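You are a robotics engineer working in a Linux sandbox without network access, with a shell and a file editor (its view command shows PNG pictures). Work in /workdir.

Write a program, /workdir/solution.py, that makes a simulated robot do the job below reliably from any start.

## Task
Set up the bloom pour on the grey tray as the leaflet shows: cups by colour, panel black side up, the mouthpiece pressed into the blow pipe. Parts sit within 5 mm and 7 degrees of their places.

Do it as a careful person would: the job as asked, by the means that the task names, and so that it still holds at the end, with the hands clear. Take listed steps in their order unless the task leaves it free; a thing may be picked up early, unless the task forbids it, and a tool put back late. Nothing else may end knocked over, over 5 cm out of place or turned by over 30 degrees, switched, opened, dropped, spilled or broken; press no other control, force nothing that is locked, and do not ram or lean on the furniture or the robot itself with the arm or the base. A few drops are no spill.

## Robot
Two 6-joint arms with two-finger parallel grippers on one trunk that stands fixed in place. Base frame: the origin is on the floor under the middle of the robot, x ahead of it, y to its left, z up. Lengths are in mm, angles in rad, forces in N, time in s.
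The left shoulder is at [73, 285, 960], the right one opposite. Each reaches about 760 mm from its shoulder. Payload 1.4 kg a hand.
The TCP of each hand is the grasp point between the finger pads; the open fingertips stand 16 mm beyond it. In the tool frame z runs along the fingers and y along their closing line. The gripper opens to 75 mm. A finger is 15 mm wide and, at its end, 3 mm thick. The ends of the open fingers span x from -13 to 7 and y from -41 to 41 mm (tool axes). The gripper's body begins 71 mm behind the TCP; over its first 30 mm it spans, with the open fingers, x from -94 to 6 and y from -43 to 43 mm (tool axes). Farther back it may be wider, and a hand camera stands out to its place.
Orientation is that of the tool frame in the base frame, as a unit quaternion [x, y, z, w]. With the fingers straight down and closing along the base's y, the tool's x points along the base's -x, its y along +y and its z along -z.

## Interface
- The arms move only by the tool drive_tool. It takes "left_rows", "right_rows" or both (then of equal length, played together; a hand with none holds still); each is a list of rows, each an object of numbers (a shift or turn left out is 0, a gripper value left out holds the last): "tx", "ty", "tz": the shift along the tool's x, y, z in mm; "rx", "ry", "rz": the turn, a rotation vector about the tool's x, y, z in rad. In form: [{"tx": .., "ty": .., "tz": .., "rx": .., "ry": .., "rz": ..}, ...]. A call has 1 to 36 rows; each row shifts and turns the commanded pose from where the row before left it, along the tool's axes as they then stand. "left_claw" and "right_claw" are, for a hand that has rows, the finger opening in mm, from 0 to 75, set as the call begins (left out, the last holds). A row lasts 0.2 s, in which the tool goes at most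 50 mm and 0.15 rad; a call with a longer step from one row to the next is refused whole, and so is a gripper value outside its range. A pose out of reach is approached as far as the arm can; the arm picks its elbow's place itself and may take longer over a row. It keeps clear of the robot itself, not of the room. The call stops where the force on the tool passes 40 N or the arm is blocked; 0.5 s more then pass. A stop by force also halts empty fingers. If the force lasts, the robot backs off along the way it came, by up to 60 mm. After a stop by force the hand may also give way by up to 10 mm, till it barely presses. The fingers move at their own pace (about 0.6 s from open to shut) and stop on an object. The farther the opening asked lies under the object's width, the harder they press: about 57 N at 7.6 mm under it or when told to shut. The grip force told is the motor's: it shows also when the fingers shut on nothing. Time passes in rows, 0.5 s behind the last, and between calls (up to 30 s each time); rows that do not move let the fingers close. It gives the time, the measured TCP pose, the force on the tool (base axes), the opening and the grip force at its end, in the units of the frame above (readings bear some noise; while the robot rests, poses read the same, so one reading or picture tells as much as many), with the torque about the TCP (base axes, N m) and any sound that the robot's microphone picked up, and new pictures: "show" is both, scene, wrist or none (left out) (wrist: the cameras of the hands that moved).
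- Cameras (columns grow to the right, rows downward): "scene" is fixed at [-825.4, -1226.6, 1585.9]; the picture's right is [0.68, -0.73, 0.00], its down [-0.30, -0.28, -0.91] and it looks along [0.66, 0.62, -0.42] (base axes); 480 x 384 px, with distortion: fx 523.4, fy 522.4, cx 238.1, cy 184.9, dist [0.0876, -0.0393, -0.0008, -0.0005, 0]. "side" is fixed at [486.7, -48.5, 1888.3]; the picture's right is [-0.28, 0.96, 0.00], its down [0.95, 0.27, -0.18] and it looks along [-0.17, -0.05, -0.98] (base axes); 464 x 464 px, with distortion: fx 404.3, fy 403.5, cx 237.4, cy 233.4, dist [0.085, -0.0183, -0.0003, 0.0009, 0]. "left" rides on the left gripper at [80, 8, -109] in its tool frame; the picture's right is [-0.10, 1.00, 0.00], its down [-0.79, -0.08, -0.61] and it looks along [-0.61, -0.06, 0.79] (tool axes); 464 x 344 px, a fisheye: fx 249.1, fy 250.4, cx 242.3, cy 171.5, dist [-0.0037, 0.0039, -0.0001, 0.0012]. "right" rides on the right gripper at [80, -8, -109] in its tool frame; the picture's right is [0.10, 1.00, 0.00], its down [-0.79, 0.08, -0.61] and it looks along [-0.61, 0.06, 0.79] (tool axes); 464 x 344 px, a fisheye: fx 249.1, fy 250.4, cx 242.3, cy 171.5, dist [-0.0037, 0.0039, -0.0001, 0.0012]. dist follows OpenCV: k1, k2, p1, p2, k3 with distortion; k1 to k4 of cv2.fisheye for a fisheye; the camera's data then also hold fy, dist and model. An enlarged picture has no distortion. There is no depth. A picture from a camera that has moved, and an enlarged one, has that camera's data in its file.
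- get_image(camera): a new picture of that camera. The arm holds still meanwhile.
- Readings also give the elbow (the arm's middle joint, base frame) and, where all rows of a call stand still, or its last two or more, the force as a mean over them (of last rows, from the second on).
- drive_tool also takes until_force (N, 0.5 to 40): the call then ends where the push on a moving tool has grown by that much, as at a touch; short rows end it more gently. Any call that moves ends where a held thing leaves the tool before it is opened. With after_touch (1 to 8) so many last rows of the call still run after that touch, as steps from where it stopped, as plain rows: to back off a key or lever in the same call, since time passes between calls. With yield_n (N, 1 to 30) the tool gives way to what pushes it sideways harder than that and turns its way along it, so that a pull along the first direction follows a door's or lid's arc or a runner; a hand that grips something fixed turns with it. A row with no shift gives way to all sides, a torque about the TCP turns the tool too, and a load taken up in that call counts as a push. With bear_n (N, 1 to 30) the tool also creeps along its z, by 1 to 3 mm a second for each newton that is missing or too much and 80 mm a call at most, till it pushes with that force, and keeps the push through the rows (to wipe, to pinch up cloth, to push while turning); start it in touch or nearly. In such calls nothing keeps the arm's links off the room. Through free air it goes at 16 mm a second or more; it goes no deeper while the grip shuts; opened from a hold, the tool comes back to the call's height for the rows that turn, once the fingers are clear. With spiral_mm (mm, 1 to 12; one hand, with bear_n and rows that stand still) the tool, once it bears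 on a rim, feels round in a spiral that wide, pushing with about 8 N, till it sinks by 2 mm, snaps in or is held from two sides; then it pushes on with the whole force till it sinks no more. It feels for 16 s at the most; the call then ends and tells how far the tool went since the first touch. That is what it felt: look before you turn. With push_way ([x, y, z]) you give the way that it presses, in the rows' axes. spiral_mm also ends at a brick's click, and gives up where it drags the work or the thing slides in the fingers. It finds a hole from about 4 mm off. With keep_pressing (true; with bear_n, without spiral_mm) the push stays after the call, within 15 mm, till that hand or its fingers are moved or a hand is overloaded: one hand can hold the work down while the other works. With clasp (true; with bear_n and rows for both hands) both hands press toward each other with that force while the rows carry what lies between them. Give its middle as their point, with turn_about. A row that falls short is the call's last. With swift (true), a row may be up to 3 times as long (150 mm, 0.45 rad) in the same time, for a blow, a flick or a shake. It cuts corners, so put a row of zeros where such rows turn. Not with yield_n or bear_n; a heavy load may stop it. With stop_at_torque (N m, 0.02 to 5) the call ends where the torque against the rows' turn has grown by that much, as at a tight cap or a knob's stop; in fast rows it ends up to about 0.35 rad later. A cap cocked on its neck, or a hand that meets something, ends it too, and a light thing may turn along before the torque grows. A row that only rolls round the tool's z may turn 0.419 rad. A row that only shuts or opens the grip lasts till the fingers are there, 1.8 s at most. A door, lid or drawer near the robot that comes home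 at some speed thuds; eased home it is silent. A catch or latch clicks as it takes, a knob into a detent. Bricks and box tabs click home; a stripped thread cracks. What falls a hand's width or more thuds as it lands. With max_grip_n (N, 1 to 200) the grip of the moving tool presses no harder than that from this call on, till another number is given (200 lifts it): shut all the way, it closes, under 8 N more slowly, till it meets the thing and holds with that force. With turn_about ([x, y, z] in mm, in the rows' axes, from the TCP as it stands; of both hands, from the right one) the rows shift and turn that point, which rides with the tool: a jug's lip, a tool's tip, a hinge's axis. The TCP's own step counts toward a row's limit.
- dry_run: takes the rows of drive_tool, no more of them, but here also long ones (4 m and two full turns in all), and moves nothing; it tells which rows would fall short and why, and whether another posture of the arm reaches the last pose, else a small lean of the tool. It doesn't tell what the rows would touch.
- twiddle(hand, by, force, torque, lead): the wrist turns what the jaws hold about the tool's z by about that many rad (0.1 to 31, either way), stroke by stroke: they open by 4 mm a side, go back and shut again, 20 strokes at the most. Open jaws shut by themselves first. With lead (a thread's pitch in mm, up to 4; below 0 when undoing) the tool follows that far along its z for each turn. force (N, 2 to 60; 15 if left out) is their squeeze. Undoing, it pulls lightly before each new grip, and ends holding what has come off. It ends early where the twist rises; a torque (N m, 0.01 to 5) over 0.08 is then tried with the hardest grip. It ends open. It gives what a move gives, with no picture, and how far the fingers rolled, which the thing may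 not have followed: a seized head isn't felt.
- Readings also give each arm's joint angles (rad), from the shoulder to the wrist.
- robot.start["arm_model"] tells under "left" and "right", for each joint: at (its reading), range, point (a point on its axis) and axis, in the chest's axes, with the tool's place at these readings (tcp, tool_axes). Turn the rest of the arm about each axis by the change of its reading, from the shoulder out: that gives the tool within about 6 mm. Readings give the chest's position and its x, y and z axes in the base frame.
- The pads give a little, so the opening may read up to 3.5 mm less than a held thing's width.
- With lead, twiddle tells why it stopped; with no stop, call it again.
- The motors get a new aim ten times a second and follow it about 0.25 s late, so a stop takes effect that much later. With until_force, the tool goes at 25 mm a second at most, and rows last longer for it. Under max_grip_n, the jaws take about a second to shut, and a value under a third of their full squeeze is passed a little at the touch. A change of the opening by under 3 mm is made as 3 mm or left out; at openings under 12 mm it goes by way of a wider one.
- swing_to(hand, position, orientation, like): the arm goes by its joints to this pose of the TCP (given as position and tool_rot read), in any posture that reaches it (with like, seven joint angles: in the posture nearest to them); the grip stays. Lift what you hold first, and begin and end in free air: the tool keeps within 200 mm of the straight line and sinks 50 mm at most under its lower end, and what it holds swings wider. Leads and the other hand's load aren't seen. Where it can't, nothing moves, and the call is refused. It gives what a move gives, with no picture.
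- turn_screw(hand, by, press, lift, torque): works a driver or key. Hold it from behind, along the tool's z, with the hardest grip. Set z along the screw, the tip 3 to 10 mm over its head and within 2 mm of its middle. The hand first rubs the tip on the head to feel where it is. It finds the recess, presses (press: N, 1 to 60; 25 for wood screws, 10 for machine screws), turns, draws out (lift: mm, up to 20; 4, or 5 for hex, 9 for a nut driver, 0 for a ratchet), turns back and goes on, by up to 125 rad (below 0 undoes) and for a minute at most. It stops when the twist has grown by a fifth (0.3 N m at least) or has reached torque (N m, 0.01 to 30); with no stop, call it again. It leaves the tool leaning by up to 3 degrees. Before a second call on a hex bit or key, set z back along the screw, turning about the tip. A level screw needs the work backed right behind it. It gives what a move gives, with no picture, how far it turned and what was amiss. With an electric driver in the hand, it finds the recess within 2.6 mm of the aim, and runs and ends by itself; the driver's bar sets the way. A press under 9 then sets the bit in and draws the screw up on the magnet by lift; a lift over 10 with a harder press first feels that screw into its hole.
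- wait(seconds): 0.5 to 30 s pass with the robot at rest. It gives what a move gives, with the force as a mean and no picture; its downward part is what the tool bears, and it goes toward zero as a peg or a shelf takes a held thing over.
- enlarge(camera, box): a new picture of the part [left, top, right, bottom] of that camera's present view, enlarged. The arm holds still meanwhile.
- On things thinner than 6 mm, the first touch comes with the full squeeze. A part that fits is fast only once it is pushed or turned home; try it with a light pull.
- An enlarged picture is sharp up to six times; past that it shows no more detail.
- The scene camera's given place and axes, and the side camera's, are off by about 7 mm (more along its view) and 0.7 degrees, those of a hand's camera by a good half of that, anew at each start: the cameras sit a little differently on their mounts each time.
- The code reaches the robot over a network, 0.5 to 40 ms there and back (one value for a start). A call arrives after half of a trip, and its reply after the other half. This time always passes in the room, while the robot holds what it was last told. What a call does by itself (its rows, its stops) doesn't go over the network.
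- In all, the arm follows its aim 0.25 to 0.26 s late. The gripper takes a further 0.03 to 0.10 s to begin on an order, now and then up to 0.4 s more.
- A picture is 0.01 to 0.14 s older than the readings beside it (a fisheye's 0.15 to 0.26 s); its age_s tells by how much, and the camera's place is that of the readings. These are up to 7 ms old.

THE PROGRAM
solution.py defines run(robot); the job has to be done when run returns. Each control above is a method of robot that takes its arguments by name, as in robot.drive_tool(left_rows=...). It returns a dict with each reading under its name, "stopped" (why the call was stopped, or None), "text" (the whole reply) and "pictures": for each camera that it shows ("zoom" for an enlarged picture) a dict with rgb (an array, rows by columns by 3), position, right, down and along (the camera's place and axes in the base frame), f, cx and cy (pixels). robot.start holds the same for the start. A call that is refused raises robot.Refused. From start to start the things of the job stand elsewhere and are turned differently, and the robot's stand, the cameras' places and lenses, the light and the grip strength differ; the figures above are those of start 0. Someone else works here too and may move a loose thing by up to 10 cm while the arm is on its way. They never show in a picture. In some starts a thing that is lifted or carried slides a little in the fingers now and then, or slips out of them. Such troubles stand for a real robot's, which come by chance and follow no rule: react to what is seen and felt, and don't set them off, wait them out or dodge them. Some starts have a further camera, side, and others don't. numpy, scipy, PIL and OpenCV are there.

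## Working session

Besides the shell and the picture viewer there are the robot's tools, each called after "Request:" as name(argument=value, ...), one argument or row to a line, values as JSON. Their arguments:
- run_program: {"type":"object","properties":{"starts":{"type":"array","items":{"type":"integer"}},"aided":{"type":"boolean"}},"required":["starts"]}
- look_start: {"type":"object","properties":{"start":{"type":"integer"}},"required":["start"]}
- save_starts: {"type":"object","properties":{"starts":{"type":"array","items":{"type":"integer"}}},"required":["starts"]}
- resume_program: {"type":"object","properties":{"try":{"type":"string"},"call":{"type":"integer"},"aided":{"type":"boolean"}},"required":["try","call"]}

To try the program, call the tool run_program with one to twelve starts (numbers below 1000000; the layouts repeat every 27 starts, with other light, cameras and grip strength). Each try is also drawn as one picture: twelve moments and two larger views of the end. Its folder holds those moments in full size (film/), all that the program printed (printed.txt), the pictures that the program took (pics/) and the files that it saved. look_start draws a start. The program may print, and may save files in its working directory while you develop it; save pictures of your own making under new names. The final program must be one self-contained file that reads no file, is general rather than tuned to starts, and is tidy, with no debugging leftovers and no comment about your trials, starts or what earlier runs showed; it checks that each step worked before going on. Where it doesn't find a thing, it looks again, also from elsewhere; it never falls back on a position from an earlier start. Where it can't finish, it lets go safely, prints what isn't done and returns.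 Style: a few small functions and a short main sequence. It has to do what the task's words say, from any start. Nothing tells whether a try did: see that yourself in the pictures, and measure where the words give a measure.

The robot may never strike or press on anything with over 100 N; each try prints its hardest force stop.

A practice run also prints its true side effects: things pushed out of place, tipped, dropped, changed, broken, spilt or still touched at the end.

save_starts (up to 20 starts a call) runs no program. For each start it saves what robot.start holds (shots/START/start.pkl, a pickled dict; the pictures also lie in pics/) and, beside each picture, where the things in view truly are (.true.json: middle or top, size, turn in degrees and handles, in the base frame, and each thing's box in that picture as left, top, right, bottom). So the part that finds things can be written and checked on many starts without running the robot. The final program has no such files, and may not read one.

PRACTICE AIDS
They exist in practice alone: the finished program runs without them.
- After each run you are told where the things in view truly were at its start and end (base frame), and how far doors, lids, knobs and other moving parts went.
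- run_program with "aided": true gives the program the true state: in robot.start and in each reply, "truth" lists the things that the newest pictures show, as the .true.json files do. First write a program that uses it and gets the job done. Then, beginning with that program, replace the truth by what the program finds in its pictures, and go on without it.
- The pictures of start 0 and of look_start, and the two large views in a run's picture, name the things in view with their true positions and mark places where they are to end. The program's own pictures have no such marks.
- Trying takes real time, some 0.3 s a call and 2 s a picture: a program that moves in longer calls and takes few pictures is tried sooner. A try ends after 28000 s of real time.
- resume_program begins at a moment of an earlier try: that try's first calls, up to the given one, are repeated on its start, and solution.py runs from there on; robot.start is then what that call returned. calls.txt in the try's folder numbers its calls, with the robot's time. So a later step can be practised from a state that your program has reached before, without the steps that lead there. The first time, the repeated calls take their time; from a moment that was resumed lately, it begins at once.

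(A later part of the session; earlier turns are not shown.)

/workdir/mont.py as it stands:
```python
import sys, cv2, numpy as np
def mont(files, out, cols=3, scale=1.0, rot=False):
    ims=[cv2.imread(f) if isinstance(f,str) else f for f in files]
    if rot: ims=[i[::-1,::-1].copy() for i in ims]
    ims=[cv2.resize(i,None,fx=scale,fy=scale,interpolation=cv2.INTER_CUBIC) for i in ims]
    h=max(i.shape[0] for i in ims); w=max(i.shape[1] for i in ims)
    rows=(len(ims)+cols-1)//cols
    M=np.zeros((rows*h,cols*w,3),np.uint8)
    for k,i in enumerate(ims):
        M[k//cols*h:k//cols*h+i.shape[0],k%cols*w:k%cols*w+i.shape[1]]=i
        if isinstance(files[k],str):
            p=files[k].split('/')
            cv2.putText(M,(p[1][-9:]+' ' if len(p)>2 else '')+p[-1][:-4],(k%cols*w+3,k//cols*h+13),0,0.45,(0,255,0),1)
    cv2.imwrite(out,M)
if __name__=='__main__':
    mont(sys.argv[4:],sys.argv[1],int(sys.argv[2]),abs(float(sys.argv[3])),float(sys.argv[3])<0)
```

```bash
cd /workdir; R=runs/005_start0; cut -c1-150 $R/printed.txt | sed -n '8,24p'; python3 - <<'E'
import pickle,cv2
L=pickle.load(open('runs/005_start0/log.pkl','rb'))
s=set()
for i,l in enumerate(L):
    if 'read' in l:
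        for t in l['read']['text'].split('\n'):
            if not t.startswith(('left_','right_','chest','time')) and 'allow' not in t: print(i,t[:300])
print(L[21]['read'].keys())
E
sed -n 22,50p $R/calls.txt | tr '\n' ';'
```

```text
right cmd [391.    40.49 911.54] off [-1.4   0.21  4.86] rot [ 1.6   0.11 -1.94] F [-5.7, -8.9, -2.5] None
right cmd [391.    40.49 911.54] off [-0.9  -0.69  5.06] rot [ 0.98  0.1  -0.45] F [-5.3, -6.8, -1.8] None
right cmd [ 428.61 -112.61  939.45] off [ 3.09 -1.29 -8.55] rot [-1.36  0.42  2.03] F [8.2, 3.6, 1.2] None
right cmd [ 428.61 -112.61  939.45] off [ 2.49 -0.39 -8.65] rot [-1.05  0.63  0.78] F [7.2, 2.7, 1.3] None
right cmd [344.96 -27.01 834.25] off [ 1.94 -3.69  2.25] rot [-0.89 -0.32  0.93] F [2.3, 1.4, -0.1] None
right cmd [344.96 -27.01 834.25] off [ 2.84 -2.29  2.25] rot [-0.47 -0.6   0.59] F [0.6, 1.0, 0.6] None
right cmd [392.31 -35.59 979.58] off [ -0.61   5.69 -29.38] rot [  2.51  -2.57 -21.88] F [-7.2, -7.7, -4.3] None
right cmd [392.31 -35.59 979.58] off [  0.09   5.59 -29.28] rot [  2.53  -2.57 -21.05] F [-8.0, -6.5, -3.3] None
right cmd [403.27 -34.44 850.26] off [-12.77   0.54 -19.06] rot [  1.06   0.33 -17.8 ] F [-0.5, -0.4, 1.0] None
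right cmd [403.27 -34.44 850.26] off [-12.07   1.34 -20.26] rot [  1.18  -0.2  -19.22] F [-1.1, -0.9, 1.0] None
right cmd [372.88  75.69 970.11] off [  46.92  -56.29 -103.11] rot [ 4.31 -6.3   8.13] F [-9.8, -10.6, -3.6] None
right cmd [372.88  75.69 970.11] off [  47.62  -55.69 -105.81] rot [ 4.3  -6.32  7.66] F [-9.4, -8.7, -3.3] None
right cmd [389.15 -45.66 888.74] off [  29.55  -66.14 -113.54] rot [-0.05  1.92  4.98] F [6.2, 5.7, -2.1] None
right cmd [389.15 -45.66 888.74] off [  32.25  -67.54 -114.04] rot [-0.16  1.97  6.7 ] F [6.7, 5.4, -1.7] None
right cmd [312.6   63.18 948.06] off [  22.6   -80.88 -111.26] rot [-0.3   2.15  8.72] F [4.9, 4.9, 0.5] None
right cmd [312.6   63.18 948.06] off [  21.9   -81.38 -112.16] rot [-0.36  2.2   7.79] F [5.8, 5.6, -0.9] None
right cmd [350.42 -86.94 897.55] off [  36.18  -71.26 -108.65] rot [0.28 1.47 5.16] F [3.1, 3.0, -1.2] None
21 hardest press of base, trunk or arm so far: 48 N
21 stops so far: 1
22 hardest press of base, trunk or arm so far: 48 N
22 stops so far: 1
23 hardest press of base, trunk or arm so far: 48 N
23 stops so far: 1
24 hardest press of base, trunk or arm so far: 48 N
24 stops so far: 1
25 hardest press of base, trunk or arm so far: 48 N
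25 stops so far: 1
26 hardest press of base, trunk or arm so far: 48 N
26 stops so far: 1
27 hardest press of base, trunk or arm so far: 48 N
27 stops so far: 1
28 hardest press of base, trunk or arm so far: 48 N
28 stops so far: 1
29 hardest press of base, trunk or arm so far: 48 N
29 stops so far: 1
30 hardest press of base, trunk or arm so far: 48 N
30 stops so far: 1
31 hardest press of base, trunk or arm so far: 48 N
31 stops so far: 1
32 hardest press of base, trunk or arm so far: 48 N
32 stops so far: 1
33 hardest press of base, trunk or arm so far: 48 N
33 stops so far: 1
34 hardest press of base, trunk or arm so far: 48 N
34 stops so far: 1
35 hardest press of base, trunk or arm so far: 48 N
35 stops so far: 1
36 hardest press of base, trunk or arm so far: 48 N
36 stops so far: 1
37 hardest press of base, trunk or arm so far: 48 N
37 stops so far: 1
38 hardest press of base, trunk or arm so far: 48 N
38 stops so far: 1
39 hardest press of base, trunk or arm so far: 48 N
39 stops so far: 1
40 hardest press of base, trunk or arm so far: 48 N
40 stops so far: 1
41 hardest press of base, trunk or arm so far: 48 N
41 stops so far: 1
42 hardest press of base, trunk or arm so far: 48 N
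42 stops so far: 1
43 hardest press of base, trunk or arm so far: 48 N
43 stops so far: 1
44 hardest press of base, trunk or arm so far: 48 N
44 stops so far: 2, the hardest at 40 N
44 stopped in row 1 (right hand): the force on the tool passed its limit at 40 N (the readings are from after the stop); the commanded pose is now the measured one
45 hardest press of base, trunk or arm so far: 48 N
45 stops so far: 2, the hardest at 40 N
46 hardest press of base, trunk or arm so far: 48 N
46 stops so far: 2, the hardest at 40 N
47 hardest press of base, trunk or arm so far: 48 N
47 stops so far: 2, the hardest at 40 N
48 hardest press of base, trunk or arm so far: 48 N
48 stops so far: 2, the hardest at 40 N
49 hardest press of base, trunk or arm so far: 48 N
49 stops so far: 2, the hardest at 40 N
50 hardest press of base, trunk or arm so far: 48 N
50 stops so far: 2, the hardest at 40 N
51 hardest press of base, trunk or arm so far: 48 N
51 stops so far: 2, the hardest at 40 N
52 hardest press of base, trunk or arm so far: 48 N
52 stops so far: 2, the hardest at 40 N
53 hardest press of base, trunk or arm so far: 48 N
53 stops so far: 2, the hardest at 40 N
54 hardest press of base, trunk or arm so far: 48 N
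54 stops so far: 2, the hardest at 40 N
55 hardest press of base, trunk or arm so far: 48 N
55 stops so far: 2, the hardest at 40 N
56 hardest press of base, trunk or arm so far: 48 N
56 stops so far: 2, the hardest at 40 N
57 hardest press of base, trunk or arm so far: 48 N
57 stops so far: 2, the hardest at 40 N
58 hardest press of base, trunk or arm so far: 48 N
58 stops so far: 2, the hardest at 40 N
59 hardest press of base, trunk or arm so far: 48 N
59 stops so far: 2, the hardest at 40 N
60 hardest press of base, trunk or arm so far: 48 N
60 stops so far: 2, the hardest at 40 N
61 hardest press of base, trunk or arm so far: 48 N
61 stops so far: 2, the hardest at 40 N
62 hardest press of base, trunk or arm so far: 48 N
62 stops so far: 2, the hardest at 40 N
63 hardest press of base, trunk or arm so far: 48 N
63 stops so far: 2, the hardest at 40 N
64 hardest press of base, trunk or arm so far: 48 N
64 stops so far: 2, the hardest at 40 N
65 hardest press of base, trunk or arm so far: 48 N
65 stops so far: 2, the hardest at 40 N
66 hardest press of base, trunk or arm so far: 48 N
66 stops so far: 2, the hardest at 40 N
67 hardest press of base, trunk or arm so far: 48 N
67 stops so far: 2, the hardest at 40 N
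68 hardest press of base, trunk or arm so far: 48 N
68 stops so far: 2, the hardest at 40 N
69 hardest press of base, trunk or arm so far: 48 N
69 stops so far: 2, the hardest at 40 N
70 hardest press of base, trunk or arm so far: 48 N
70 stops so far: 2, the hardest at 40 N
71 hardest press of base, trunk or arm so far: 48 N
71 stops so far: 2, the hardest at 40 N
72 hardest press of base, trunk or arm so far: 48 N
72 stops so far: 2, the hardest at 40 N
73 hardest press of base, trunk or arm so far: 48 N
73 stops so far: 2, the hardest at 40 N
74 hardest press of base, trunk or arm so far: 48 N
74 stops so far: 2, the hardest at 40 N
75 hardest press of base, trunk or arm so far: 48 N
75 stops so far: 2, the hardest at 40 N
76 hardest press of base, trunk or arm so far: 48 N
76 stops so far: 2, the hardest at 40 N
77 hardest press of base, trunk or arm so far: 48 N
77 stops so far: 2, the hardest at 40 N
78 hardest press of base, trunk or arm so far: 48 N
78 stops so far: 2, the hardest at 40 N
dict_keys(['stopped', 'text', 'time_s', 'left_position', 'left_tool_rot', 'left_force', 'left_mean force', 'left_wrist_torque', 'left_finger_gap', 'left_grasp_force', 'left_joint angles', 'left_elbow', 'right_position', 'right_tool_rot', 'right_force', 'right_mean force', 'right_wrist_torque', 'right_finger_gap', 'right_grasp_force', 'right_joint angles', 'right_elbow', "right joints allow a turn about the tool's z of", 'chest position', 'chest axes', 'hardest press of base, trunk or arm so far', 'stops so far'])
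22 4.5 s enlarge;23 4.5 s enlarge;24 6.3 s drive_tool;25 8.2 s drive_tool;26 9.9 s drive_tool;27 12.2 s drive_tool;28 12.9 s drive_tool;29 12.9 s get_image;30 12.9 s enlarge;31 17.5 s drive_tool;32 18.2 s drive_tool;33 18.2 s get_image;34 21.9 s drive_tool;35 22.9 s drive_tool;36 22.9 s get_image;37 22.9 s enlarge;38 24.7 s drive_tool;39 25.4 s drive_tool;40 25.4 s get_image;41 28.9 s drive_tool;42 29.6 s drive_tool;43 29.6 s get_image;44 29.7 s enlarge;45 31.4 s drive_tool;46 32.1 s drive_tool;47 32.1 s get_image;48 33.4 s drive_tool;49 34.1 s drive_tool;50 34.1 s get_image;
```

```bash
cd /workdir; cat > kin.py <<'E'
import numpy as np, pickle
from scipy.spatial.transform import Rotation as Rot
np.set_printoptions(precision=2, suppress=True, linewidth=200)
IDX=[0,1,3,4,5,6]
def rot(a,t):
    K=np.array([[0,-a[2],a[1]],[a[2],0,-a[0]],[-a[1],a[0],0]])
    return np.eye(3)+np.sin(t)*K+(1-np.cos(t))*K@K
class Kin:
    def __init__(s,m,chest=(0,0,960)):
        s.at=np.array(m['at'])[IDX]; s.rng=np.array(m['range'])[IDX]
        s.pt=np.array(m['point'])[IDX]+chest; s.ax=np.array(m['axis'])[IDX]; s.ax/=np.linalg.norm(s.ax,axis=1)[:,None]
        s.p=np.array(m['tcp'])+chest; s.R=Rot.from_matrix(np.array(m['tool_axes']).T).as_matrix()
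    def fk(s,q):
        R=np.eye(3);t=np.zeros(3);P=[];A=[]
        for k in range(6):
            P.append(R@s.pt[k]+t);A.append(R@s.ax[k])
            r=rot(s.ax[k],q[k]-s.at[k]); t=t+R@(s.pt[k]-r@s.pt[k]); R=R@r
        return R@s.p+t,R@s.R,np.array(P),np.array(A)
if __name__=='__main__':
    st=pickle.load(open('shots/0/start.pkl','rb'))
    L=pickle.load(open('runs/005_start0/log.pkl','rb'))
    for h in ('right','left'):
        K=Kin(st['arm_model'][h]);E=[]
        for l in L:
            if l['tag']=='tray' and l['hand']==h:
                p,R,_,_=K.fk(np.array(l['read'][h+'_joint angles'])[IDX])
                E.append([*(p-l['read'][h+'_position']),*np.degrees(Rot.from_matrix(R@Rot.from_quat(l['read'][h+'_tool_rot']).as_matrix().T).as_rotvec())])
        print(np.mean(E,0),np.std(E,0))
        for s in (0,1,5):
            K=Kin(pickle.load(open(f'shots/{s}/start.pkl','rb'))['arm_model'][h])
            p,R,P,A=K.fk([0,0,np.pi/2,np.pi/2,np.pi/2,0]); print(p,R.ravel(),P.ravel(),A.ravel())
E
python3 kin.py
```

```text
[-0.01  0.03 -0.03  0.01 -0.01  0.02] [0.3  0.24 0.35 0.06 0.07 0.06]
[ 280.98 -300.02 1043.65] [-1.  0. -0.  0.  1.  0.  0.  0. -1.] [  60.   -300.    919.1    79.98 -299.97  960.     80.   -299.97 1223.98  324.98 -299.96 1283.97  364.55 -300.04 1209.99  324.99 -300.04 1174.67] [ 0.  0.  1.  0.  1.  0.  0.  1. -0.  0.  1. -0. -1.  0.  0. -0.  0. -1.]
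[ 280.95 -299.94 1043.72] [-1.  0. -0.  0.  1.  0.  0.  0. -1.] [  60.   -300.    919.1    80.06 -299.99  960.     79.98 -299.97 1224.01  325.03 -300.02 1283.93  364.52 -300.01 1210.01  325.05 -299.99 1174.63] [ 0.  0.  1.  0.  1.  0.  0.  1.  0.  0.  1. -0. -1.  0.  0. -0.  0. -1.]
[ 281.03 -300.02 1043.68] [-1. -0.  0. -0.  1.  0. -0.  0. -1.] [  60.   -300.    919.1    80.01 -299.96  960.     80.04 -299.94 1224.03  324.99 -299.91 1283.95  364.56 -300.02 1210.02  325.04 -299.94 1174.65] [ 0.  0.  1. -0.  1.  0. -0.  1.  0. -0.  1. -0. -1. -0. -0.  0.  0. -1.]
[0.08 0.05 0.04 0.02 0.01 0.01] [0.31 0.32 0.27 0.06 0.06 0.06]
[ 281.01  299.92 1043.75] [-1.  0. -0.  0.  1. -0.  0. -0. -1.] [  60.    300.    919.1    79.97  299.94  960.     80.    299.93 1224.    325.06  299.98 1284.    364.56  300.02 1210.01  324.97  299.99 1174.7 ] [ 0.  0. -1. -0.  1.  0. -0.  1.  0. -0.  1.  0.  1.  0.  0. -0.  0.  1.]
[ 281.04  300.02 1043.7 ] [-1.  0.  0.  0.  1.  0. -0.  0. -1.] [  60.    300.    919.1    79.95  299.98  960.     79.96  299.96 1223.98  325.04  299.97 1284.01  364.46  300.01 1210.08  325.03  299.98 1174.71] [ 0.  0. -1. -0.  1.  0. -0.  1.  0. -0.  1.  0.  1.  0.  0. -0. -0.  1.]
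[ 281.07  299.97 1043.67] [-1. -0.  0. -0.  1. -0. -0. -0. -1.] [  60.    300.    919.1    80.01  300.01  960.     79.95  299.98 1224.03  324.95  299.95 1284.04  364.47  300.03 1210.04  325.03  299.97 1174.74] [ 0.  0. -1. -0.  1.  0. -0.  1.  0. -0.  1. -0.  1.  0.  0. -0.  0.  1.]
```

```bash
cd /workdir; cat > vis0.py <<'E'
import numpy as np, cv2
from scipy.spatial.transform import Rotation as Rot
class View:
    def __init__(s,pic):
        s.pic=pic; s.rgb=pic['rgb']; s.p=np.array(pic['position'],float)
        s.R=Rot.from_matrix(np.array([pic['right'],pic['down'],pic['along']]).T).as_matrix()
        s.f=np.array([pic['f'],pic.get('fy',pic['f'])]); s.c=np.array([pic['cx'],pic['cy']])
        s.model=pic.get('model'); s.k=pic.get('dist')
    def lens(s,C):
        x,y,z=C[...,0],C[...,1],C[...,2]
        if s.model=='fisheye':
            r=np.hypot(x,y)+1e-9; t=np.arctan2(r,z); t2=t*t; k=s.k
            g=t*(1+t2*(k[0]+t2*(k[1]+t2*(k[2]+t2*k[3]))))/r
            u=np.stack([x*g,y*g],-1)
        else:
            z=np.maximum(z,1e-3); x=x/z;y=y/z
            if s.model=='radial':
                k=s.k; r2=x*x+y*y; g=1+r2*(k[0]+r2*(k[1]+r2*k[4]))
                x,y=x*g+2*k[2]*x*y+k[3]*(r2+2*x*x),y*g+k[2]*(r2+2*y*y)+2*k[3]*x*y
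            u=np.stack([x,y],-1)
        return u*s.f+s.c
    def proj(s,P): return s.lens((np.asarray(P,float)-s.p)@s.R)
    def ray(s,u):
        n=(np.asarray(u,float)-s.c)/s.f
        if s.model=='fisheye':
            r=np.linalg.norm(n,axis=-1,keepdims=True)+1e-9; t=r.copy();k=s.k
            for _ in range(5): t2=t*t; t=r/(1+t2*(k[0]+t2*(k[1]+t2*(k[2]+t2*k[3]))))
            C=np.concatenate([n/r*np.sin(t),np.cos(t)],-1)
        else: C=np.concatenate([n,np.ones_like(n[...,:1])],-1)
        return C@s.R.T
    def hit(s,u,z):
        d=s.ray(u); return s.p+d*((z-s.p[2])/d[...,2:3])
    def warp(s,o,a,b,n,m):
        j,i=np.meshgrid(np.arange(m),np.arange(n))
        u=s.proj(np.array(o)+i[...,None]*np.array(a)+j[...,None]*np.array(b)).astype(np.float32)
        return cv2.remap(s.rgb,u[...,0],u[...,1],cv2.INTER_CUBIC)
    def top(s,x1,y1,x0,y0,z,k): return s.warp([x1,y1,z],[-1/k,0,0],[0,-1/k,0],int((x1-x0)*k),int((y1-y0)*k))
def grid(im,x1,y1,k,step=50):
    im=np.ascontiguousarray(im)
    for x in range(int(x1//step)*step,int(x1-im.shape[0]/k),-step):
        r=int((x1-x)*k); cv2.line(im,(0,r),(12,r),(255,0,0),1); cv2.putText(im,str(x),(14,r+4),0,0.4,(255,255,0),1)
        for y in range(int(y1//step)*step,int(y1-im.shape[1]/k),-step):
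            c=int((y1-y)*k); cv2.drawMarker(im,(c,r),(0,255,0),0,7,1); cv2.putText(im,str(y),(c-10,12),0,0.4,(255,255,0),1)
    return im
E
python3 - <<'E'
import pickle
from vis0 import *
L=pickle.load(open('runs/005_start0/log.pkl','rb'))
M=None
for l in L:
    if l['tag']=='side':
        w=View(l['pic']).top(560,470,130,-470,733,2)
        m=cv2.erode((w.sum(2)>0).astype(np.uint8),np.ones((5,5)))>0
        if M is None: M=w*0
        M[m]=w[m]
cv2.imwrite('v/a.png',grid(M,560,470,2)[...,::-1])
E
```

```text
(no output)
```

View /workdir/v/a.png

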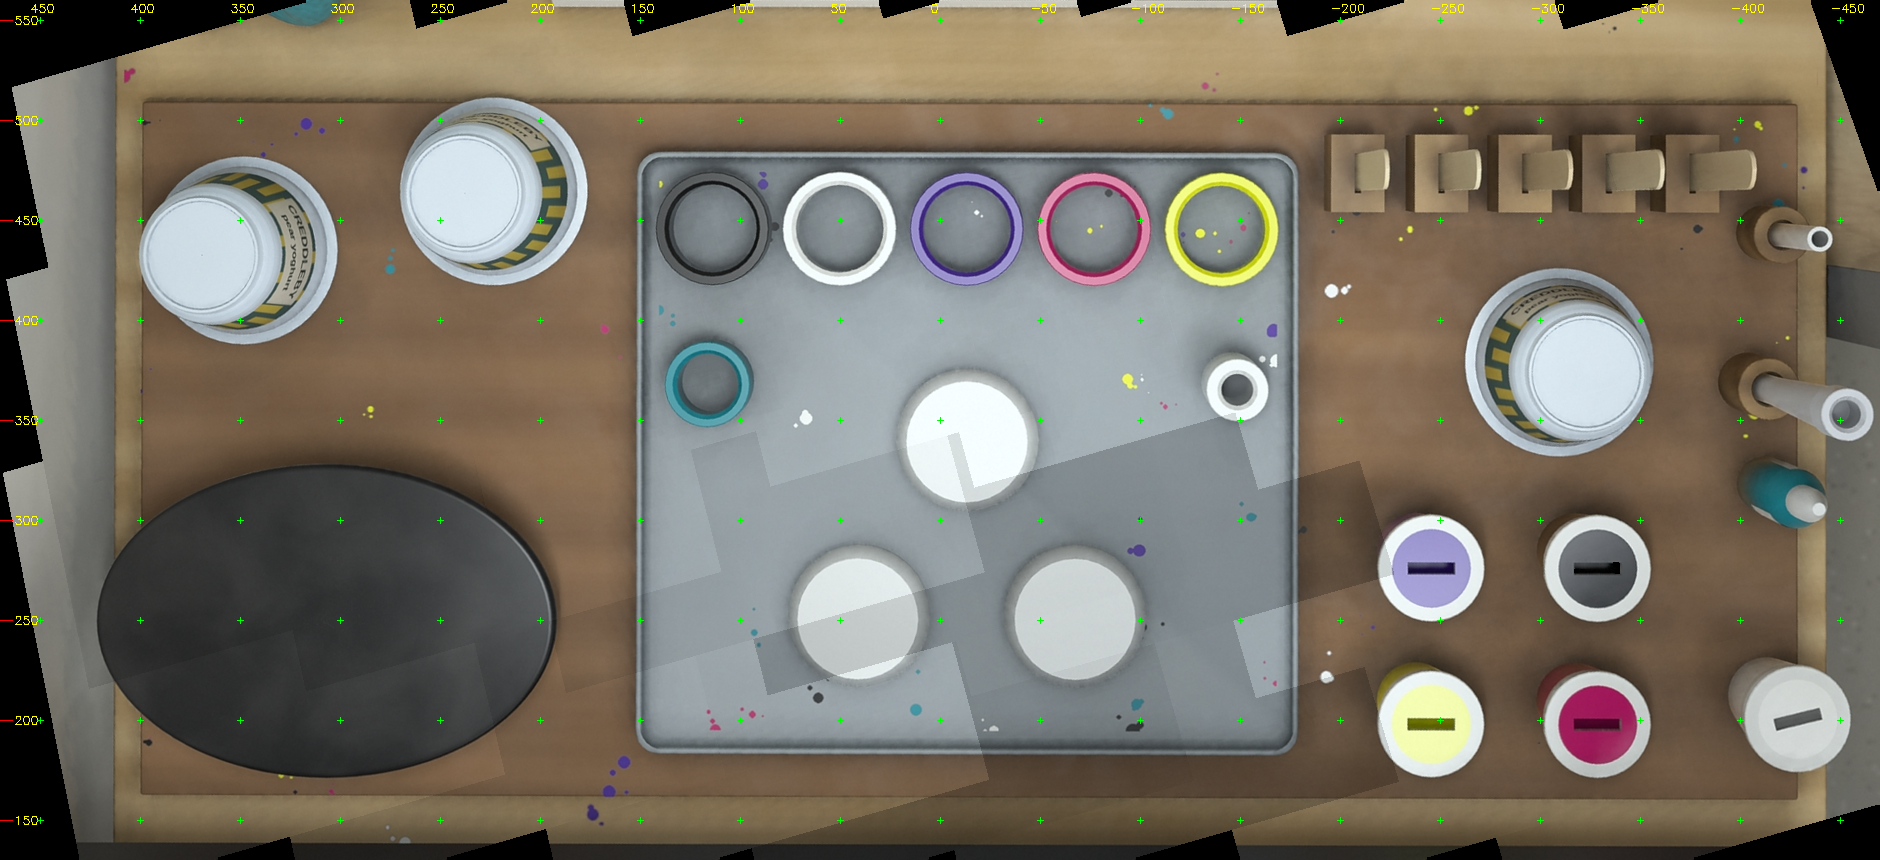

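```bash
cd /workdir; cat > edge0.py <<'E'
from vis0 import *
np.set_printoptions(precision=2, suppress=True, linewidth=200)
def circ(c,r,z,n=48):
    a=np.arange(n)*2*np.pi/n; u=np.stack([np.cos(a),np.sin(a),0*a],1)
    return np.array([c[0],c[1],z])+r*u, np.cross([0,0,1],u), u
def search(v,P,T,tone,w,img=None):
    """returns px points, normals, offsets grid, scores"""
    u=v.proj(P); t=v.proj(P+0.2*T)-u; t/=np.linalg.norm(t,axis=1,keepdims=True)+1e-9
    n=np.stack([t[:,1],-t[:,0]],1)*-1
    s=np.arange(-w-1,w+1.01,0.5)
    if not hasattr(v,'img'): v.img=cv2.GaussianBlur(v.rgb.astype(np.float32),(0,0),0.7)
    prof=0
    for k in (-1,0,1):
        q=(u[:,None]+k*t[:,None]+s[None,:,None]*n[:,None]).astype(np.float32)
        prof=prof+cv2.remap(v.img,q[...,0],q[...,1],cv2.INTER_CUBIC,borderMode=cv2.BORDER_REPLICATE)/3
    g=prof[:,2:]-prof[:,:-2]
    sc=np.where(np.abs(tone).sum(1)[:,None]>0,-(g*tone[:,None]).sum(2),np.linalg.norm(g,axis=2)/1.73)
    H,W=v.rgb.shape[:2]
    ok=(u>3).all(1)&(u[:,0]<W-4)&(u[:,1]<H-4)
    return u,n,s[1:-1],sc*ok[:,None]
def pick(s,sc,sig,th=4):
    pk=(sc[:,1:-1]>=sc[:,:-2])&(sc[:,1:-1]>sc[:,2:])&(sc[:,1:-1]>th)
    m=np.where(pk,np.sqrt(np.maximum(sc[:,1:-1],0))*np.exp(-0.5*(s[1:-1]/sig)**2),0)
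    k=m.argmax(1)+1; i=np.arange(len(k))
    a,b,c=sc[i,k-1],sc[i,k],sc[i,k+1]
    d=s[k]+0.25*(a-c)/np.minimum(a-2*b+c,-1e-6)
    return np.where(m.max(1)>0,d,0),np.where(m.max(1)>0,b,0)
def tone(c):
    c=np.array(c,float); return c/np.abs(c).sum()*(1.6 if abs(c.sum())<0.5*np.abs(c).sum() else 1)
TONES=dict(yellow=(.5,.5,-1),pink=(.7,-1,0),purple=(0,-1,.7),white=(1,1,1),black=(-1,-1,-1),teal=(-1,.2,.2),none=(0,0,0))
D0=dict(rx=112,ry=64,ro=28,ri=24,rb=21.5,rh=15,tx=35,ty=130,to=22,ti=17,tb=15,th=15,sx=35,sy=-130,so=15,si=8,sh=40,d1=6,d2=-84,dy=55,dt=30,db=35,dh=8,fl=3,hx=150,hy=165,rim=8)
def tray(D,C):
    out=[]
    def add(P,T,ok,tn,name): out.append((P,T,ok&np.ones(len(P),bool),np.tile(tone(TONES[tn]) if tn!='none' else np.zeros(3),(len(P),1)),[name]*len(P)))
    def thru(P,c,r,z):
        Q=P+(C-P)*((z-P[:,2])/(C[2]-P[:,2]))[:,None]; return np.linalg.norm(Q[:,:2]-c,axis=1)-r
    def ring(c,ro,ri,rb,h,col,nm):
        P,T,u=circ(c,ro,h); add(P,T,((C-P)*u).sum(1)<0,col,nm+'o')
        P,T,u=circ(c,ro,D['fl']); add(P,T,((C-P)*u).sum(1)>0,col,nm+'ob')
        P,T,u=circ(c,ri,h); add(P,-T,thru(P,c,rb,D['fl'])<0,col,nm+'i')
        if nm!='s':
            P,T,u=circ(c,rb,D['fl']); add(P,-T,thru(P,c,ri,h)<-1,col,nm+'ib')
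    for k,col in enumerate(('yellow','pink','purple','white','black')): ring(np.array([D['rx'],(k-2)*D['ry']]),D['ro'],D['ri'],D['rb'],D['rh'],col,'r')
    ring(np.array([D['tx'],D['ty']]),D['to'],D['ti'],D['tb'],D['th'],'teal','t')
    c=np.array([D['sx'],D['sy']])
    P,T,u=circ(c,D['so'],D['sh']); add(P,T,True,'white','so')
    P,T,u=circ(c,D['si'],D['sh'],24); add(P,-T,True,'white','si')
    for c in ((D['d1'],0),(D['d2'],D['dy']),(D['d2'],-D['dy'])):
        P,T,u=circ(c,D['dt'],D['dh']); add(P,T,True,'white','dt')
    P,T,ok,tn,nm=[np.concatenate(x) for x in zip(*out)]
    return P,T,ok,tn,nm
def moved(v,x):
    w=object.__new__(View); w.__dict__=dict(v.__dict__); w.R=Rot.from_rotvec(x[3:6]/200).as_matrix()@v.R; w.p=v.p+x[:3]; return w
def coarse(v,P,T,tn,rng=40):
    img=cv2.GaussianBlur(v.rgb.astype(np.float32),(0,0),1.2*max(1,v.f[0]/400))
    gx=cv2.Sobel(img,-1,1,0)/8; gy=cv2.Sobel(img,-1,0,1)/8; H,W=img.shape[:2]
    best=(-1,)
    st=max(1.5,v.f[0]/200)
    sh=np.stack(np.meshgrid(*[np.arange(-rng,rng+1,st)]*2),-1).reshape(-1,2)
    for roll in (-6,-3,0,3,6):
        w=moved(v,np.r_[0,0,0,v.R[:,2]*np.radians(roll)*200])
        u=w.proj(P); t=w.proj(P+0.2*T)-u; t/=np.linalg.norm(t,axis=1,keepdims=True); n=np.stack([-t[:,1],t[:,0]],1)
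        q=(u[None]+sh[:,None]).astype(np.float32)
        g=cv2.remap(gx,q[...,0],q[...,1],0)*n[None,:,0,None]+cv2.remap(gy,q[...,0],q[...,1],0)*n[None,:,1,None]
        sc=np.tanh(-(g*tn).sum(2)/8).sum(1); k=sc.argmax()
        if sc[k]>best[0]: best=(sc[k],w,sh[k],u)
    _,w,d,u=best
    ok=(u>0).all(1)&(u<[W,H]).all(1)
    a=w.ray(u[ok]+d); b=w.ray(u[ok])
    w.R=Rot.align_vectors(b,a)[0].as_matrix()@w.R
    return w,best[0]
def draw(v,P,ok=None,k=2,col=(255,0,0),im=None):
    if im is None: im=cv2.resize(v.rgb,None,fx=k,fy=k,interpolation=cv2.INTER_CUBIC)
    for q in (v.proj(P if ok is None else P[ok])+.5)*k-.5:
        if abs(q).max()<1e4: cv2.circle(im,(int(q[0]*8),int(q[1]*8)),8,col,-1,cv2.LINE_AA,3)
    return im
def fitcam(v,D,sigs=(5,3,2,1.5,1,1)):
    for sig in sigs:
        sig*=max(1,v.f[0]/500)
        P,T,ok,tn,nm=tray(D,v.p); P,T,tn=P[ok],T[ok],tn[ok]
        u,n,s,sc=search(v,P,T,tn,int(2.5*sig)+1); d,b=pick(s,sc,sig)
        J=np.stack([((moved(v,e*0.01).proj(P)-u)*n).sum(1)/0.01 for e in np.eye(6)],1)
        x=np.zeros(6)
        for _ in range(4):
            w=(b>0)/(1+((d-J@x)/(0.5*sig))**2)**2
            x=np.linalg.solve(J.T@(J*w[:,None])+1e-3*np.eye(6),J.T@(w*d))
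        v=moved(v,x)
    return v,w.sum(),np.sqrt((w*(d-J@x)**2).sum()/max(w.sum(),1))
E
cat > ba.py <<'E'
import pickle
from edge0 import *
from mont import mont
L=pickle.load(open('runs/005_start0/log.pkl','rb'))+pickle.load(open('runs/004_start0/log.pkl','rb'))[1:]
O=np.array([342,-3,729.])
D=dict(D0); V=[]
for i,l in enumerate(L):
    if l['tag'] not in ('tray','trayz','b','c','d','e'): continue
    v=View(l['pic']); v.p=v.p-O
    P,T,ok,tn,nm=tray(D,v.p)
    try: w,sc=coarse(v,P[ok][::2],T[ok][::2],tn[ok][::2],35*v.f[0]/250)
    except Exception as e: continue
    w,n,rms=fitcam(w,D)
    if n>130: V.append((i,v,w))
print(len(V))
keys=[k for k in D if k not in('hx','hy','rim','ry','fl','rx')]
for it in range(8):
    A=np.eye(len(keys))*1e-2;B=np.zeros(len(keys)); res={}
    for k,(i,v0,v) in enumerate(V):
        v,_,_=fitcam(v,D,(2,1)); V[k]=(i,v0,v)
        sig=(2 if it<4 else 1)*max(1,v.f[0]/400)
        P,T,ok,tn,nm=tray(D,v.p); P,T,tn,nm=P[ok],T[ok],tn[ok],nm[ok]
        u,n,s,sc=search(v,P,T,tn,int(2.5*sig)+1); d,b=pick(s,sc,sig)
        J=np.stack([((moved(v,e*0.01).proj(P)-u)*n).sum(1)/0.01 for e in np.eye(6)],1)
        K=np.stack([((v.proj(tray({**D,q:D[q]+.01},v.p)[0][ok])-u)*n).sum(1)/.01 for q in keys],1)
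        w=(b>0)/(1+(d/(0.6*sig))**2)**2
        H=np.linalg.inv(J.T@(J*w[:,None])); JK=J.T@(K*w[:,None])
        A+=K.T@(K*w[:,None])-JK.T@H@JK; B+=K.T@(w*d)-JK.T@H@(J.T@(w*d))
        for q in set(nm): res.setdefault(q,[]).extend(d[(nm==q)&(b>0)])
    x=np.linalg.solve(A,B)
    for q,e in zip(keys,x): D[q]+=e
print({k:round(float(x),2) for k,x in D.items()})
print({str(q):(round(float(np.median(r)),2),round(float(np.median(np.abs(r))),2)) for q,r in res.items()})
pickle.dump((D,[(i,v.p,v.R,w.p,w.R) for i,v,w in V]),open('ba.pkl','wb'))
for i,v,w in V: print(i,L[i]['hand'][0],L[i]['tag'],w.p-v.p,np.degrees(Rot.from_matrix(w.R@v.R.T).as_rotvec()),np.round(fitcam(w,D,(1,))[1:],2))
ims=[draw(w,*[tray(D,w.p)[j] for j in (0,2)])[...,::-1] for i,v,w in V if L[i]['tag']=='trayz']
mont(ims[:2],'v/a.png',2)
E
python3 ba.py
```

```text
14
{'rx': 112.0, 'ry': 64.0, 'ro': 28.21, 'ri': 22.83, 'rb': 21.93, 'rh': 18.15, 'tx': 33.8, 'ty': 130.28, 'to': 21.11, 'ti': 15.68, 'tb': 15.13, 'th': 19.52, 'sx': 33.51, 'sy': -133.94, 'so': 15.15, 'si': 7.67, 'sh': 43.11, 'd1': 4.17, 'd2': -85.17, 'dy': 54.8, 'dt': 30.56, 'db': 35.0, 'dh': 13.28, 'fl': 3.0, 'hx': 150.0, 'hy': 165.0, 'rim': 8.0}
{'rib': (-0.03, 0.17), 'rob': (-0.14, 0.22), 'so': (0.02, 0.11), 'tob': (-0.04, 0.09), 'si': (-0.01, 0.54), 'ri': (-0.04, 0.27), 'tib': (-0.0, 0.07), 'ti': (0.01, 0.26), 'dt': (0.01, 0.1), 'ro': (0.05, 0.18), 'to': (0.03, 0.24)}
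21 r tray [ 1.02 -5.18  2.79] [-3.65  1.26  2.4 ] [389.57   0.19]
23 r tray [ 9.58 -3.39 11.83] [-4.48  0.03  2.09] [330.66   0.2 ]
24 r tray [ 1.83 -3.67  7.52] [-3.44  1.91  2.78] [394.53   0.19]
25 r trayz [ 1.93 -3.67  7.79] [-3.5   2.01  2.73] [387.52   0.19]
26 r tray [ 2.43 -5.79  3.43] [-3.84  0.65  2.66] [362.79   0.2 ]
27 r tray [ 9.36 -3.76 12.04] [-3.74  0.16  2.31] [397.65   0.21]
28 r trayz [10.41 -3.4  12.28] [-3.9   0.23  2.34] [433.4    0.19]
29 r tray [ 8.15 -3.16 11.19] [-3.62  1.02  3.07] [388.83   0.18]
30 r tray [ 4.36 -8.35  3.83] [-4.44  1.17  2.43] [344.32   0.19]
33 r tray [ 5.46 -6.25  5.73] [-3.93  0.88  2.76] [371.7    0.18]
79 r b [  4.23 -16.23  10.42] [-3.53  0.93  3.01] [402.45   0.2 ]
80 r c [ -5.67 -10.22   3.14] [-3.92  1.15  2.76] [421.97   0.19]
84 r d [ 9.88 -2.62 12.66] [-4.07 -0.07 -0.05] [367.82   0.2 ]
85 r e [-3.19 -1.27 -3.14] [-3.81  1.05  4.12] [316.19   0.18]
```

View /workdir/v/a.png

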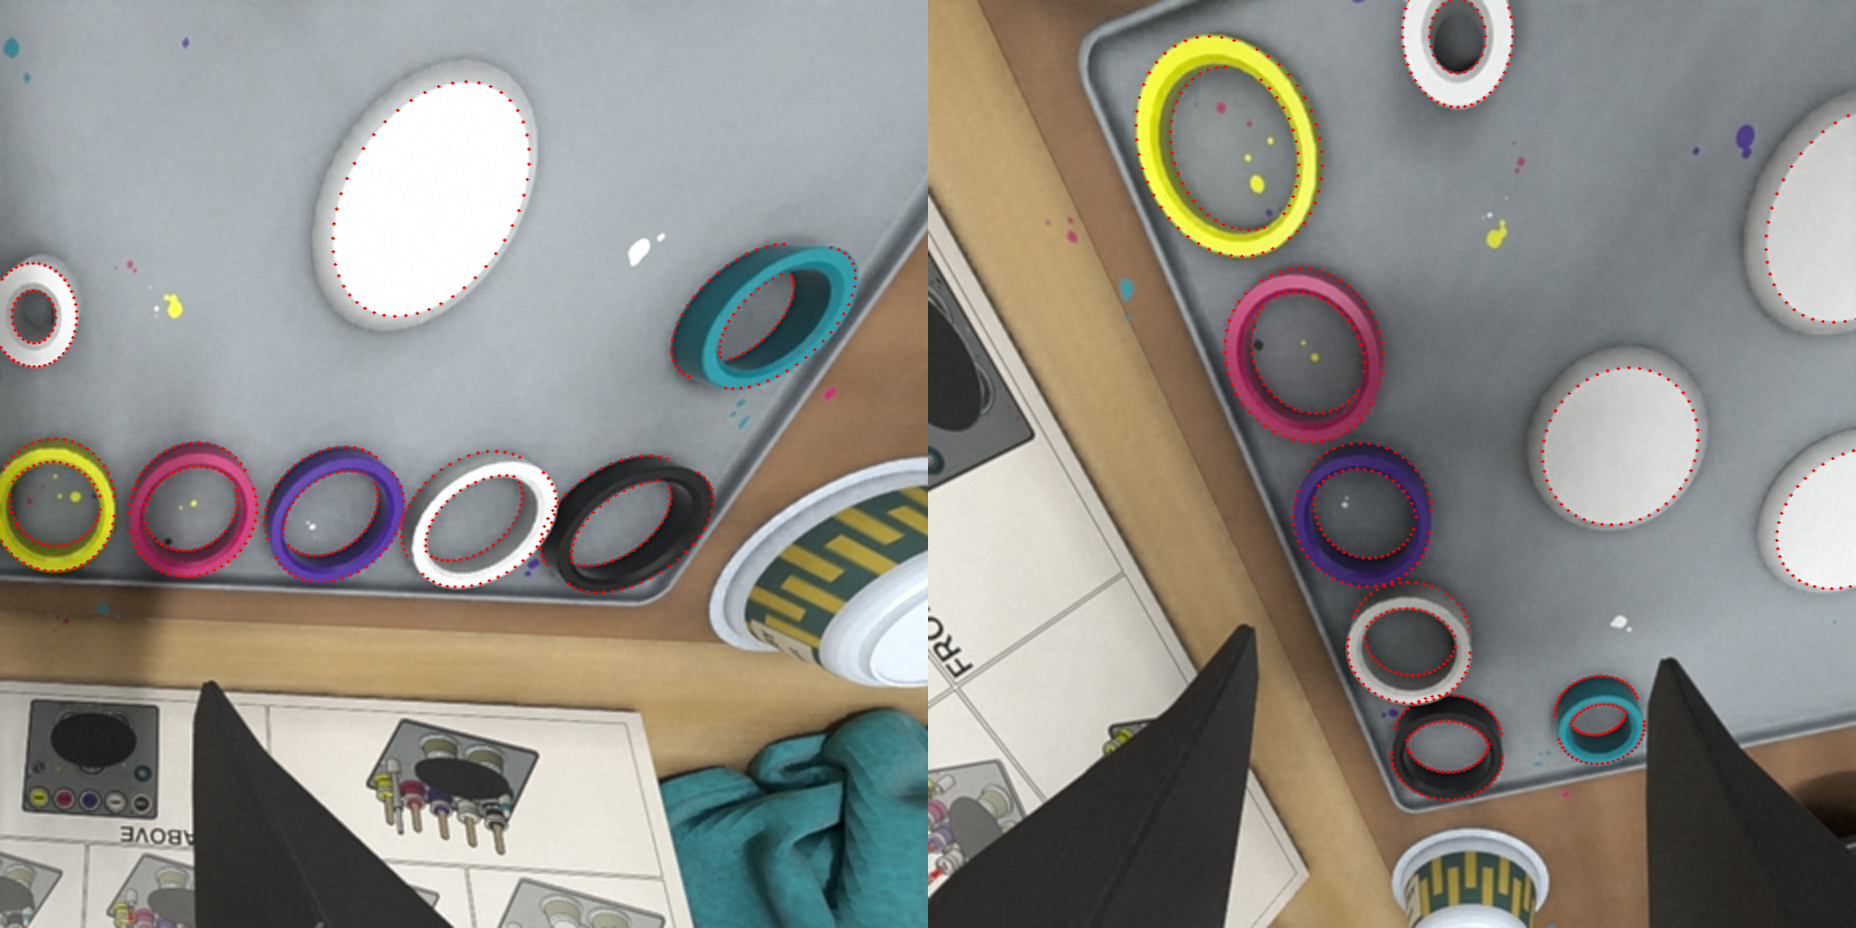

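```bash
cd /workdir; cat > kin.py <<'E'
import numpy as np, pickle
from scipy.spatial.transform import Rotation as Rot
np.set_printoptions(precision=2, suppress=True, linewidth=200)
DOWN=np.diag([-1.,1,-1])
def rx(t): c,s=np.cos(t),np.sin(t); return np.array([[1,0,0],[0,c,-s],[0,s,c]])
def ry(t): c,s=np.cos(t),np.sin(t); return np.array([[c,0,s],[0,1,0],[-s,0,c]])
def rz(t): c,s=np.cos(t),np.sin(t); return np.array([[c,-s,0],[s,c,0],[0,0,1]])
def ori(yaw=0,pitch=0,roll=0): return rz(np.radians(yaw))@ry(-np.radians(pitch))@rx(np.radians(roll))@DOWN
BASE=dict(right=np.array([60,-300,960.]),left=np.array([60,300,960.]))
LO=np.array([-2.5,-1.536,0.035,-1.536,-1.535,-2.059]);HI=np.array([2.5,2.059,3.054,1.536,1.535,2.059])
def chain(h,q):
    R=rz(q[0]); A=[R[:,2],R[:,1],R[:,1],R[:,1]]; P=[BASE[h],BASE[h]+R@[20,0,0]]
    P.append(P[-1]+R@ry(q[1])@[0,0,264]); P.append(P[-1]+R@ry(q[1]+q[2])@[-60,0,245])
    R=R@ry(q[1]+q[2]+q[3]); P.append(P[-1]+74*R[:,2]); A.append(R[:,0])
    R=R@rx(q[4])@rz(q[5]); A.append(R[:,2]); P.append(P[-1])
    return P[-1]+R@[44,0,166.3],R,np.array(P),np.array(A)
def fk(h,q): return chain(h,q)[:2]
def ik(h,p,R):
    W=p-R@[44,0,166.3]-BASE[h]; az=np.arctan2(W[1],W[0]); M=rz(-az)@R
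    t=np.arctan2(M[0,2],M[2,2])%(2*np.pi); side=-np.arcsin(M[1,2])
    r=np.hypot(W[0],W[1])-20-74*np.sin(t); z=W[2]-74*np.cos(t); L2=np.hypot(245,60)
    c=(r*r+z*z-264**2-L2**2)/(2*264*L2)
    if abs(c)>1: return None
    e=np.arccos(c); a=np.arctan2(r,z)-np.arctan2(L2*np.sin(e),264+L2*c); b=e+np.arctan2(60,245)
    N=(ry(t)@rx(side)).T@M
    return np.array([az,a,b,t-a-b,side,np.arctan2(N[1,0],N[0,0])])
def margin(q): return -1 if q is None else min((q-LO).min(),(HI-q).min(),q[2]-0.24-0.2)
def canon(h,j):
    q=np.array(j)[[0,1,3,4,5,6]]; q[4]-=np.pi/2
    return q*([-1,1,1,1,-1,-1] if h=='left' else 1)
if __name__=='__main__':
    L=pickle.load(open('runs/005_start0/log.pkl','rb'))
    for l in L[::9]:
        if 'read' in l:
            h=l['hand'];r=l['read'];q=canon(h,r[h+'_joint angles']); p,R=fk(h,q); R0=Rot.from_quat(r[h+'_tool_rot']).as_matrix()
            print(h,p-r[h+'_position'],np.degrees(Rot.from_matrix(R@R0.T).as_rotvec()),ik(h,p,R)-q)
E
python3 kin.py
cat > exp_base.py <<'E'
LOG=[];MOV=[]
class Arm:
    def __init__(s,robot,h):
        s.r,s.h=robot,h; s.last=robot.start; s.cp,s.cR=fk(h,s.q()); s.cp=np.array(s.last[h+'_position'])
    def q(s): return canon(s.h,s.last[s.h+'_joint angles'])
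    def play(s,poses,claw=None,**kw):
        rows=[];q0=ik(s.h,s.cp,s.cR)
        for p,R in poses:
            assert margin(ik(s.h,p,R))>0.0,(p,R)
            rows.append(dict(zip(('tx','ty','tz','rx','ry','rz'),map(float,[*(s.cR.T@(p-s.cp)),*Rot.from_matrix(s.cR.T@R).as_rotvec()])))); s.cp,s.cR=p,R
        if claw is not None: kw[s.h+'_claw']=claw
        for k in range(0,len(rows),36):
            s.last=s.r.drive_tool(**{s.h+'_rows':rows[k:k+36]},**kw)
            if s.last['stopped']:
                print('STOP',s.last['stopped']); s.cp,s.cR=fk(s.h,s.q()); break
        MOV.append((s.h,q0,ik(s.h,s.cp,s.cR),s.q(),np.array(s.last[s.h+'_position']),s.last[s.h+'_force'],len(rows)))
        return s.last
    def go(s,p,R=None,step=35,hold=1,**kw):
        R=s.cR if R is None else R; p=np.array(p,float)
        w=Rot.from_matrix(s.cR.T@R).as_rotvec(); d=p-s.cp
        n=int(max(1,np.ceil(np.linalg.norm(d)/step),np.ceil(np.linalg.norm(w)/0.12)))
        return s.play([(s.cp+d*k/n,s.cR@Rot.from_rotvec(w*k/n).as_matrix()) for k in list(range(1,n+1))+[n]*hold],**kw)
    def goq(s,q,hold=1,**kw):
        q0=ik(s.h,s.cp,s.cR); n=int(max(1,np.ceil(np.abs(q-q0).sum()/0.1),np.ceil(np.abs(q-q0)[:3].sum()/0.06)))
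        return s.play([fk(s.h,q0+(q-q0)*k/n) for k in list(range(1,n+1))+[n]*hold],**kw)
    def shot(s,tag='',box=None):
        r=s.r.get_image(camera=s.h) if box is None else s.r.enlarge(camera=s.h,box=box)
        LOG.append(dict(tag=tag,hand=s.h,pic=list(r['pictures'].values())[0],read={k:v for k,v in s.last.items() if k not in('pictures',)},qc=ik(s.h,s.cp,s.cR),mov=len(MOV)))
        return r
def save(robot): pickle.dump((LOG,MOV,robot.start.get('truth')),open('log.pkl','wb'))
E
(sed '/^if __name__/,$d' kin.py; cat exp_base.py) > solution.py; cat >> solution.py <<'E'
def run(robot):
    pan=[t for t in robot.start['truth'] if 'stick' in t['name']]
    O=np.array([max(t['centre'][0] for t in pan)-141,max(t['centre'][1] for t in pan)+192,729.]); print(O)
    R=Arm(robot,'right'); L=Arm(robot,'left')
    L.go([270,280,980],ori()); R.go([220,-380,980],ori()); R.go([270,-280,980],ori())
    rng=np.random.default_rng(1)
    for A,sg in ((R,-1),(L,1)):
        n=0
        while n<30:
            p=O+[rng.uniform(-60,120),sg*rng.uniform(-100,220),rng.uniform(170,250)]
            az=np.degrees(np.arctan2(p[1]-BASE[A.h][1],p[0]-60))
            Rr=ori(rng.uniform(-50,50)+az*0.7,rng.uniform(-10,30),rng.uniform(-20,20))
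            q=ik(A.h,p,Rr)
            if margin(q)<0.06 or (p+Rr@[80,0,-109])[0]<200: continue
            A.goq(q,hold=2); A.shot('tray'); n+=1
            if n%10==0:
                for j in range(6):
                    for d in (1,1,1,1,-1,-1,-1,-1,-1,-1):
                        q=q+np.eye(6)[j]*d*0.008; A.goq(q)
                    if n==10: A.shot('tray')
        A.goq(ik(A.h,np.array([270,280*sg,980.]),ori()))
    save(robot)
E
```

```text
right [ 0.04 -0.08  0.12] [ 0.04 -0.08  0.01] [ 0. -0.  0.  0.  0. -0.]
right [0.08 0.06 0.08] [-0.02 -0.1   0.05] [ 0. -0.  0. -0. -0.  0.]
right [ 0.33  0.04 -0.16] [ 0.02 -0.06  0.03] [ 0. -0.  0. -0.  0.  0.]
right [-0.22  0.58  0.29] [0.07 0.05 0.04] [ 0. -0.  0.  0.  0.  0.]
left [-0.15 -0.02 -0.2 ] [-0.11  0.    0.  ] [ 0. -0.  0.  0. -0.  0.]
left [-0.43  0.45  0.02] [ 0.03  0.1  -0.04] [ 0.  0. -0.  0. -0.  0.]
```

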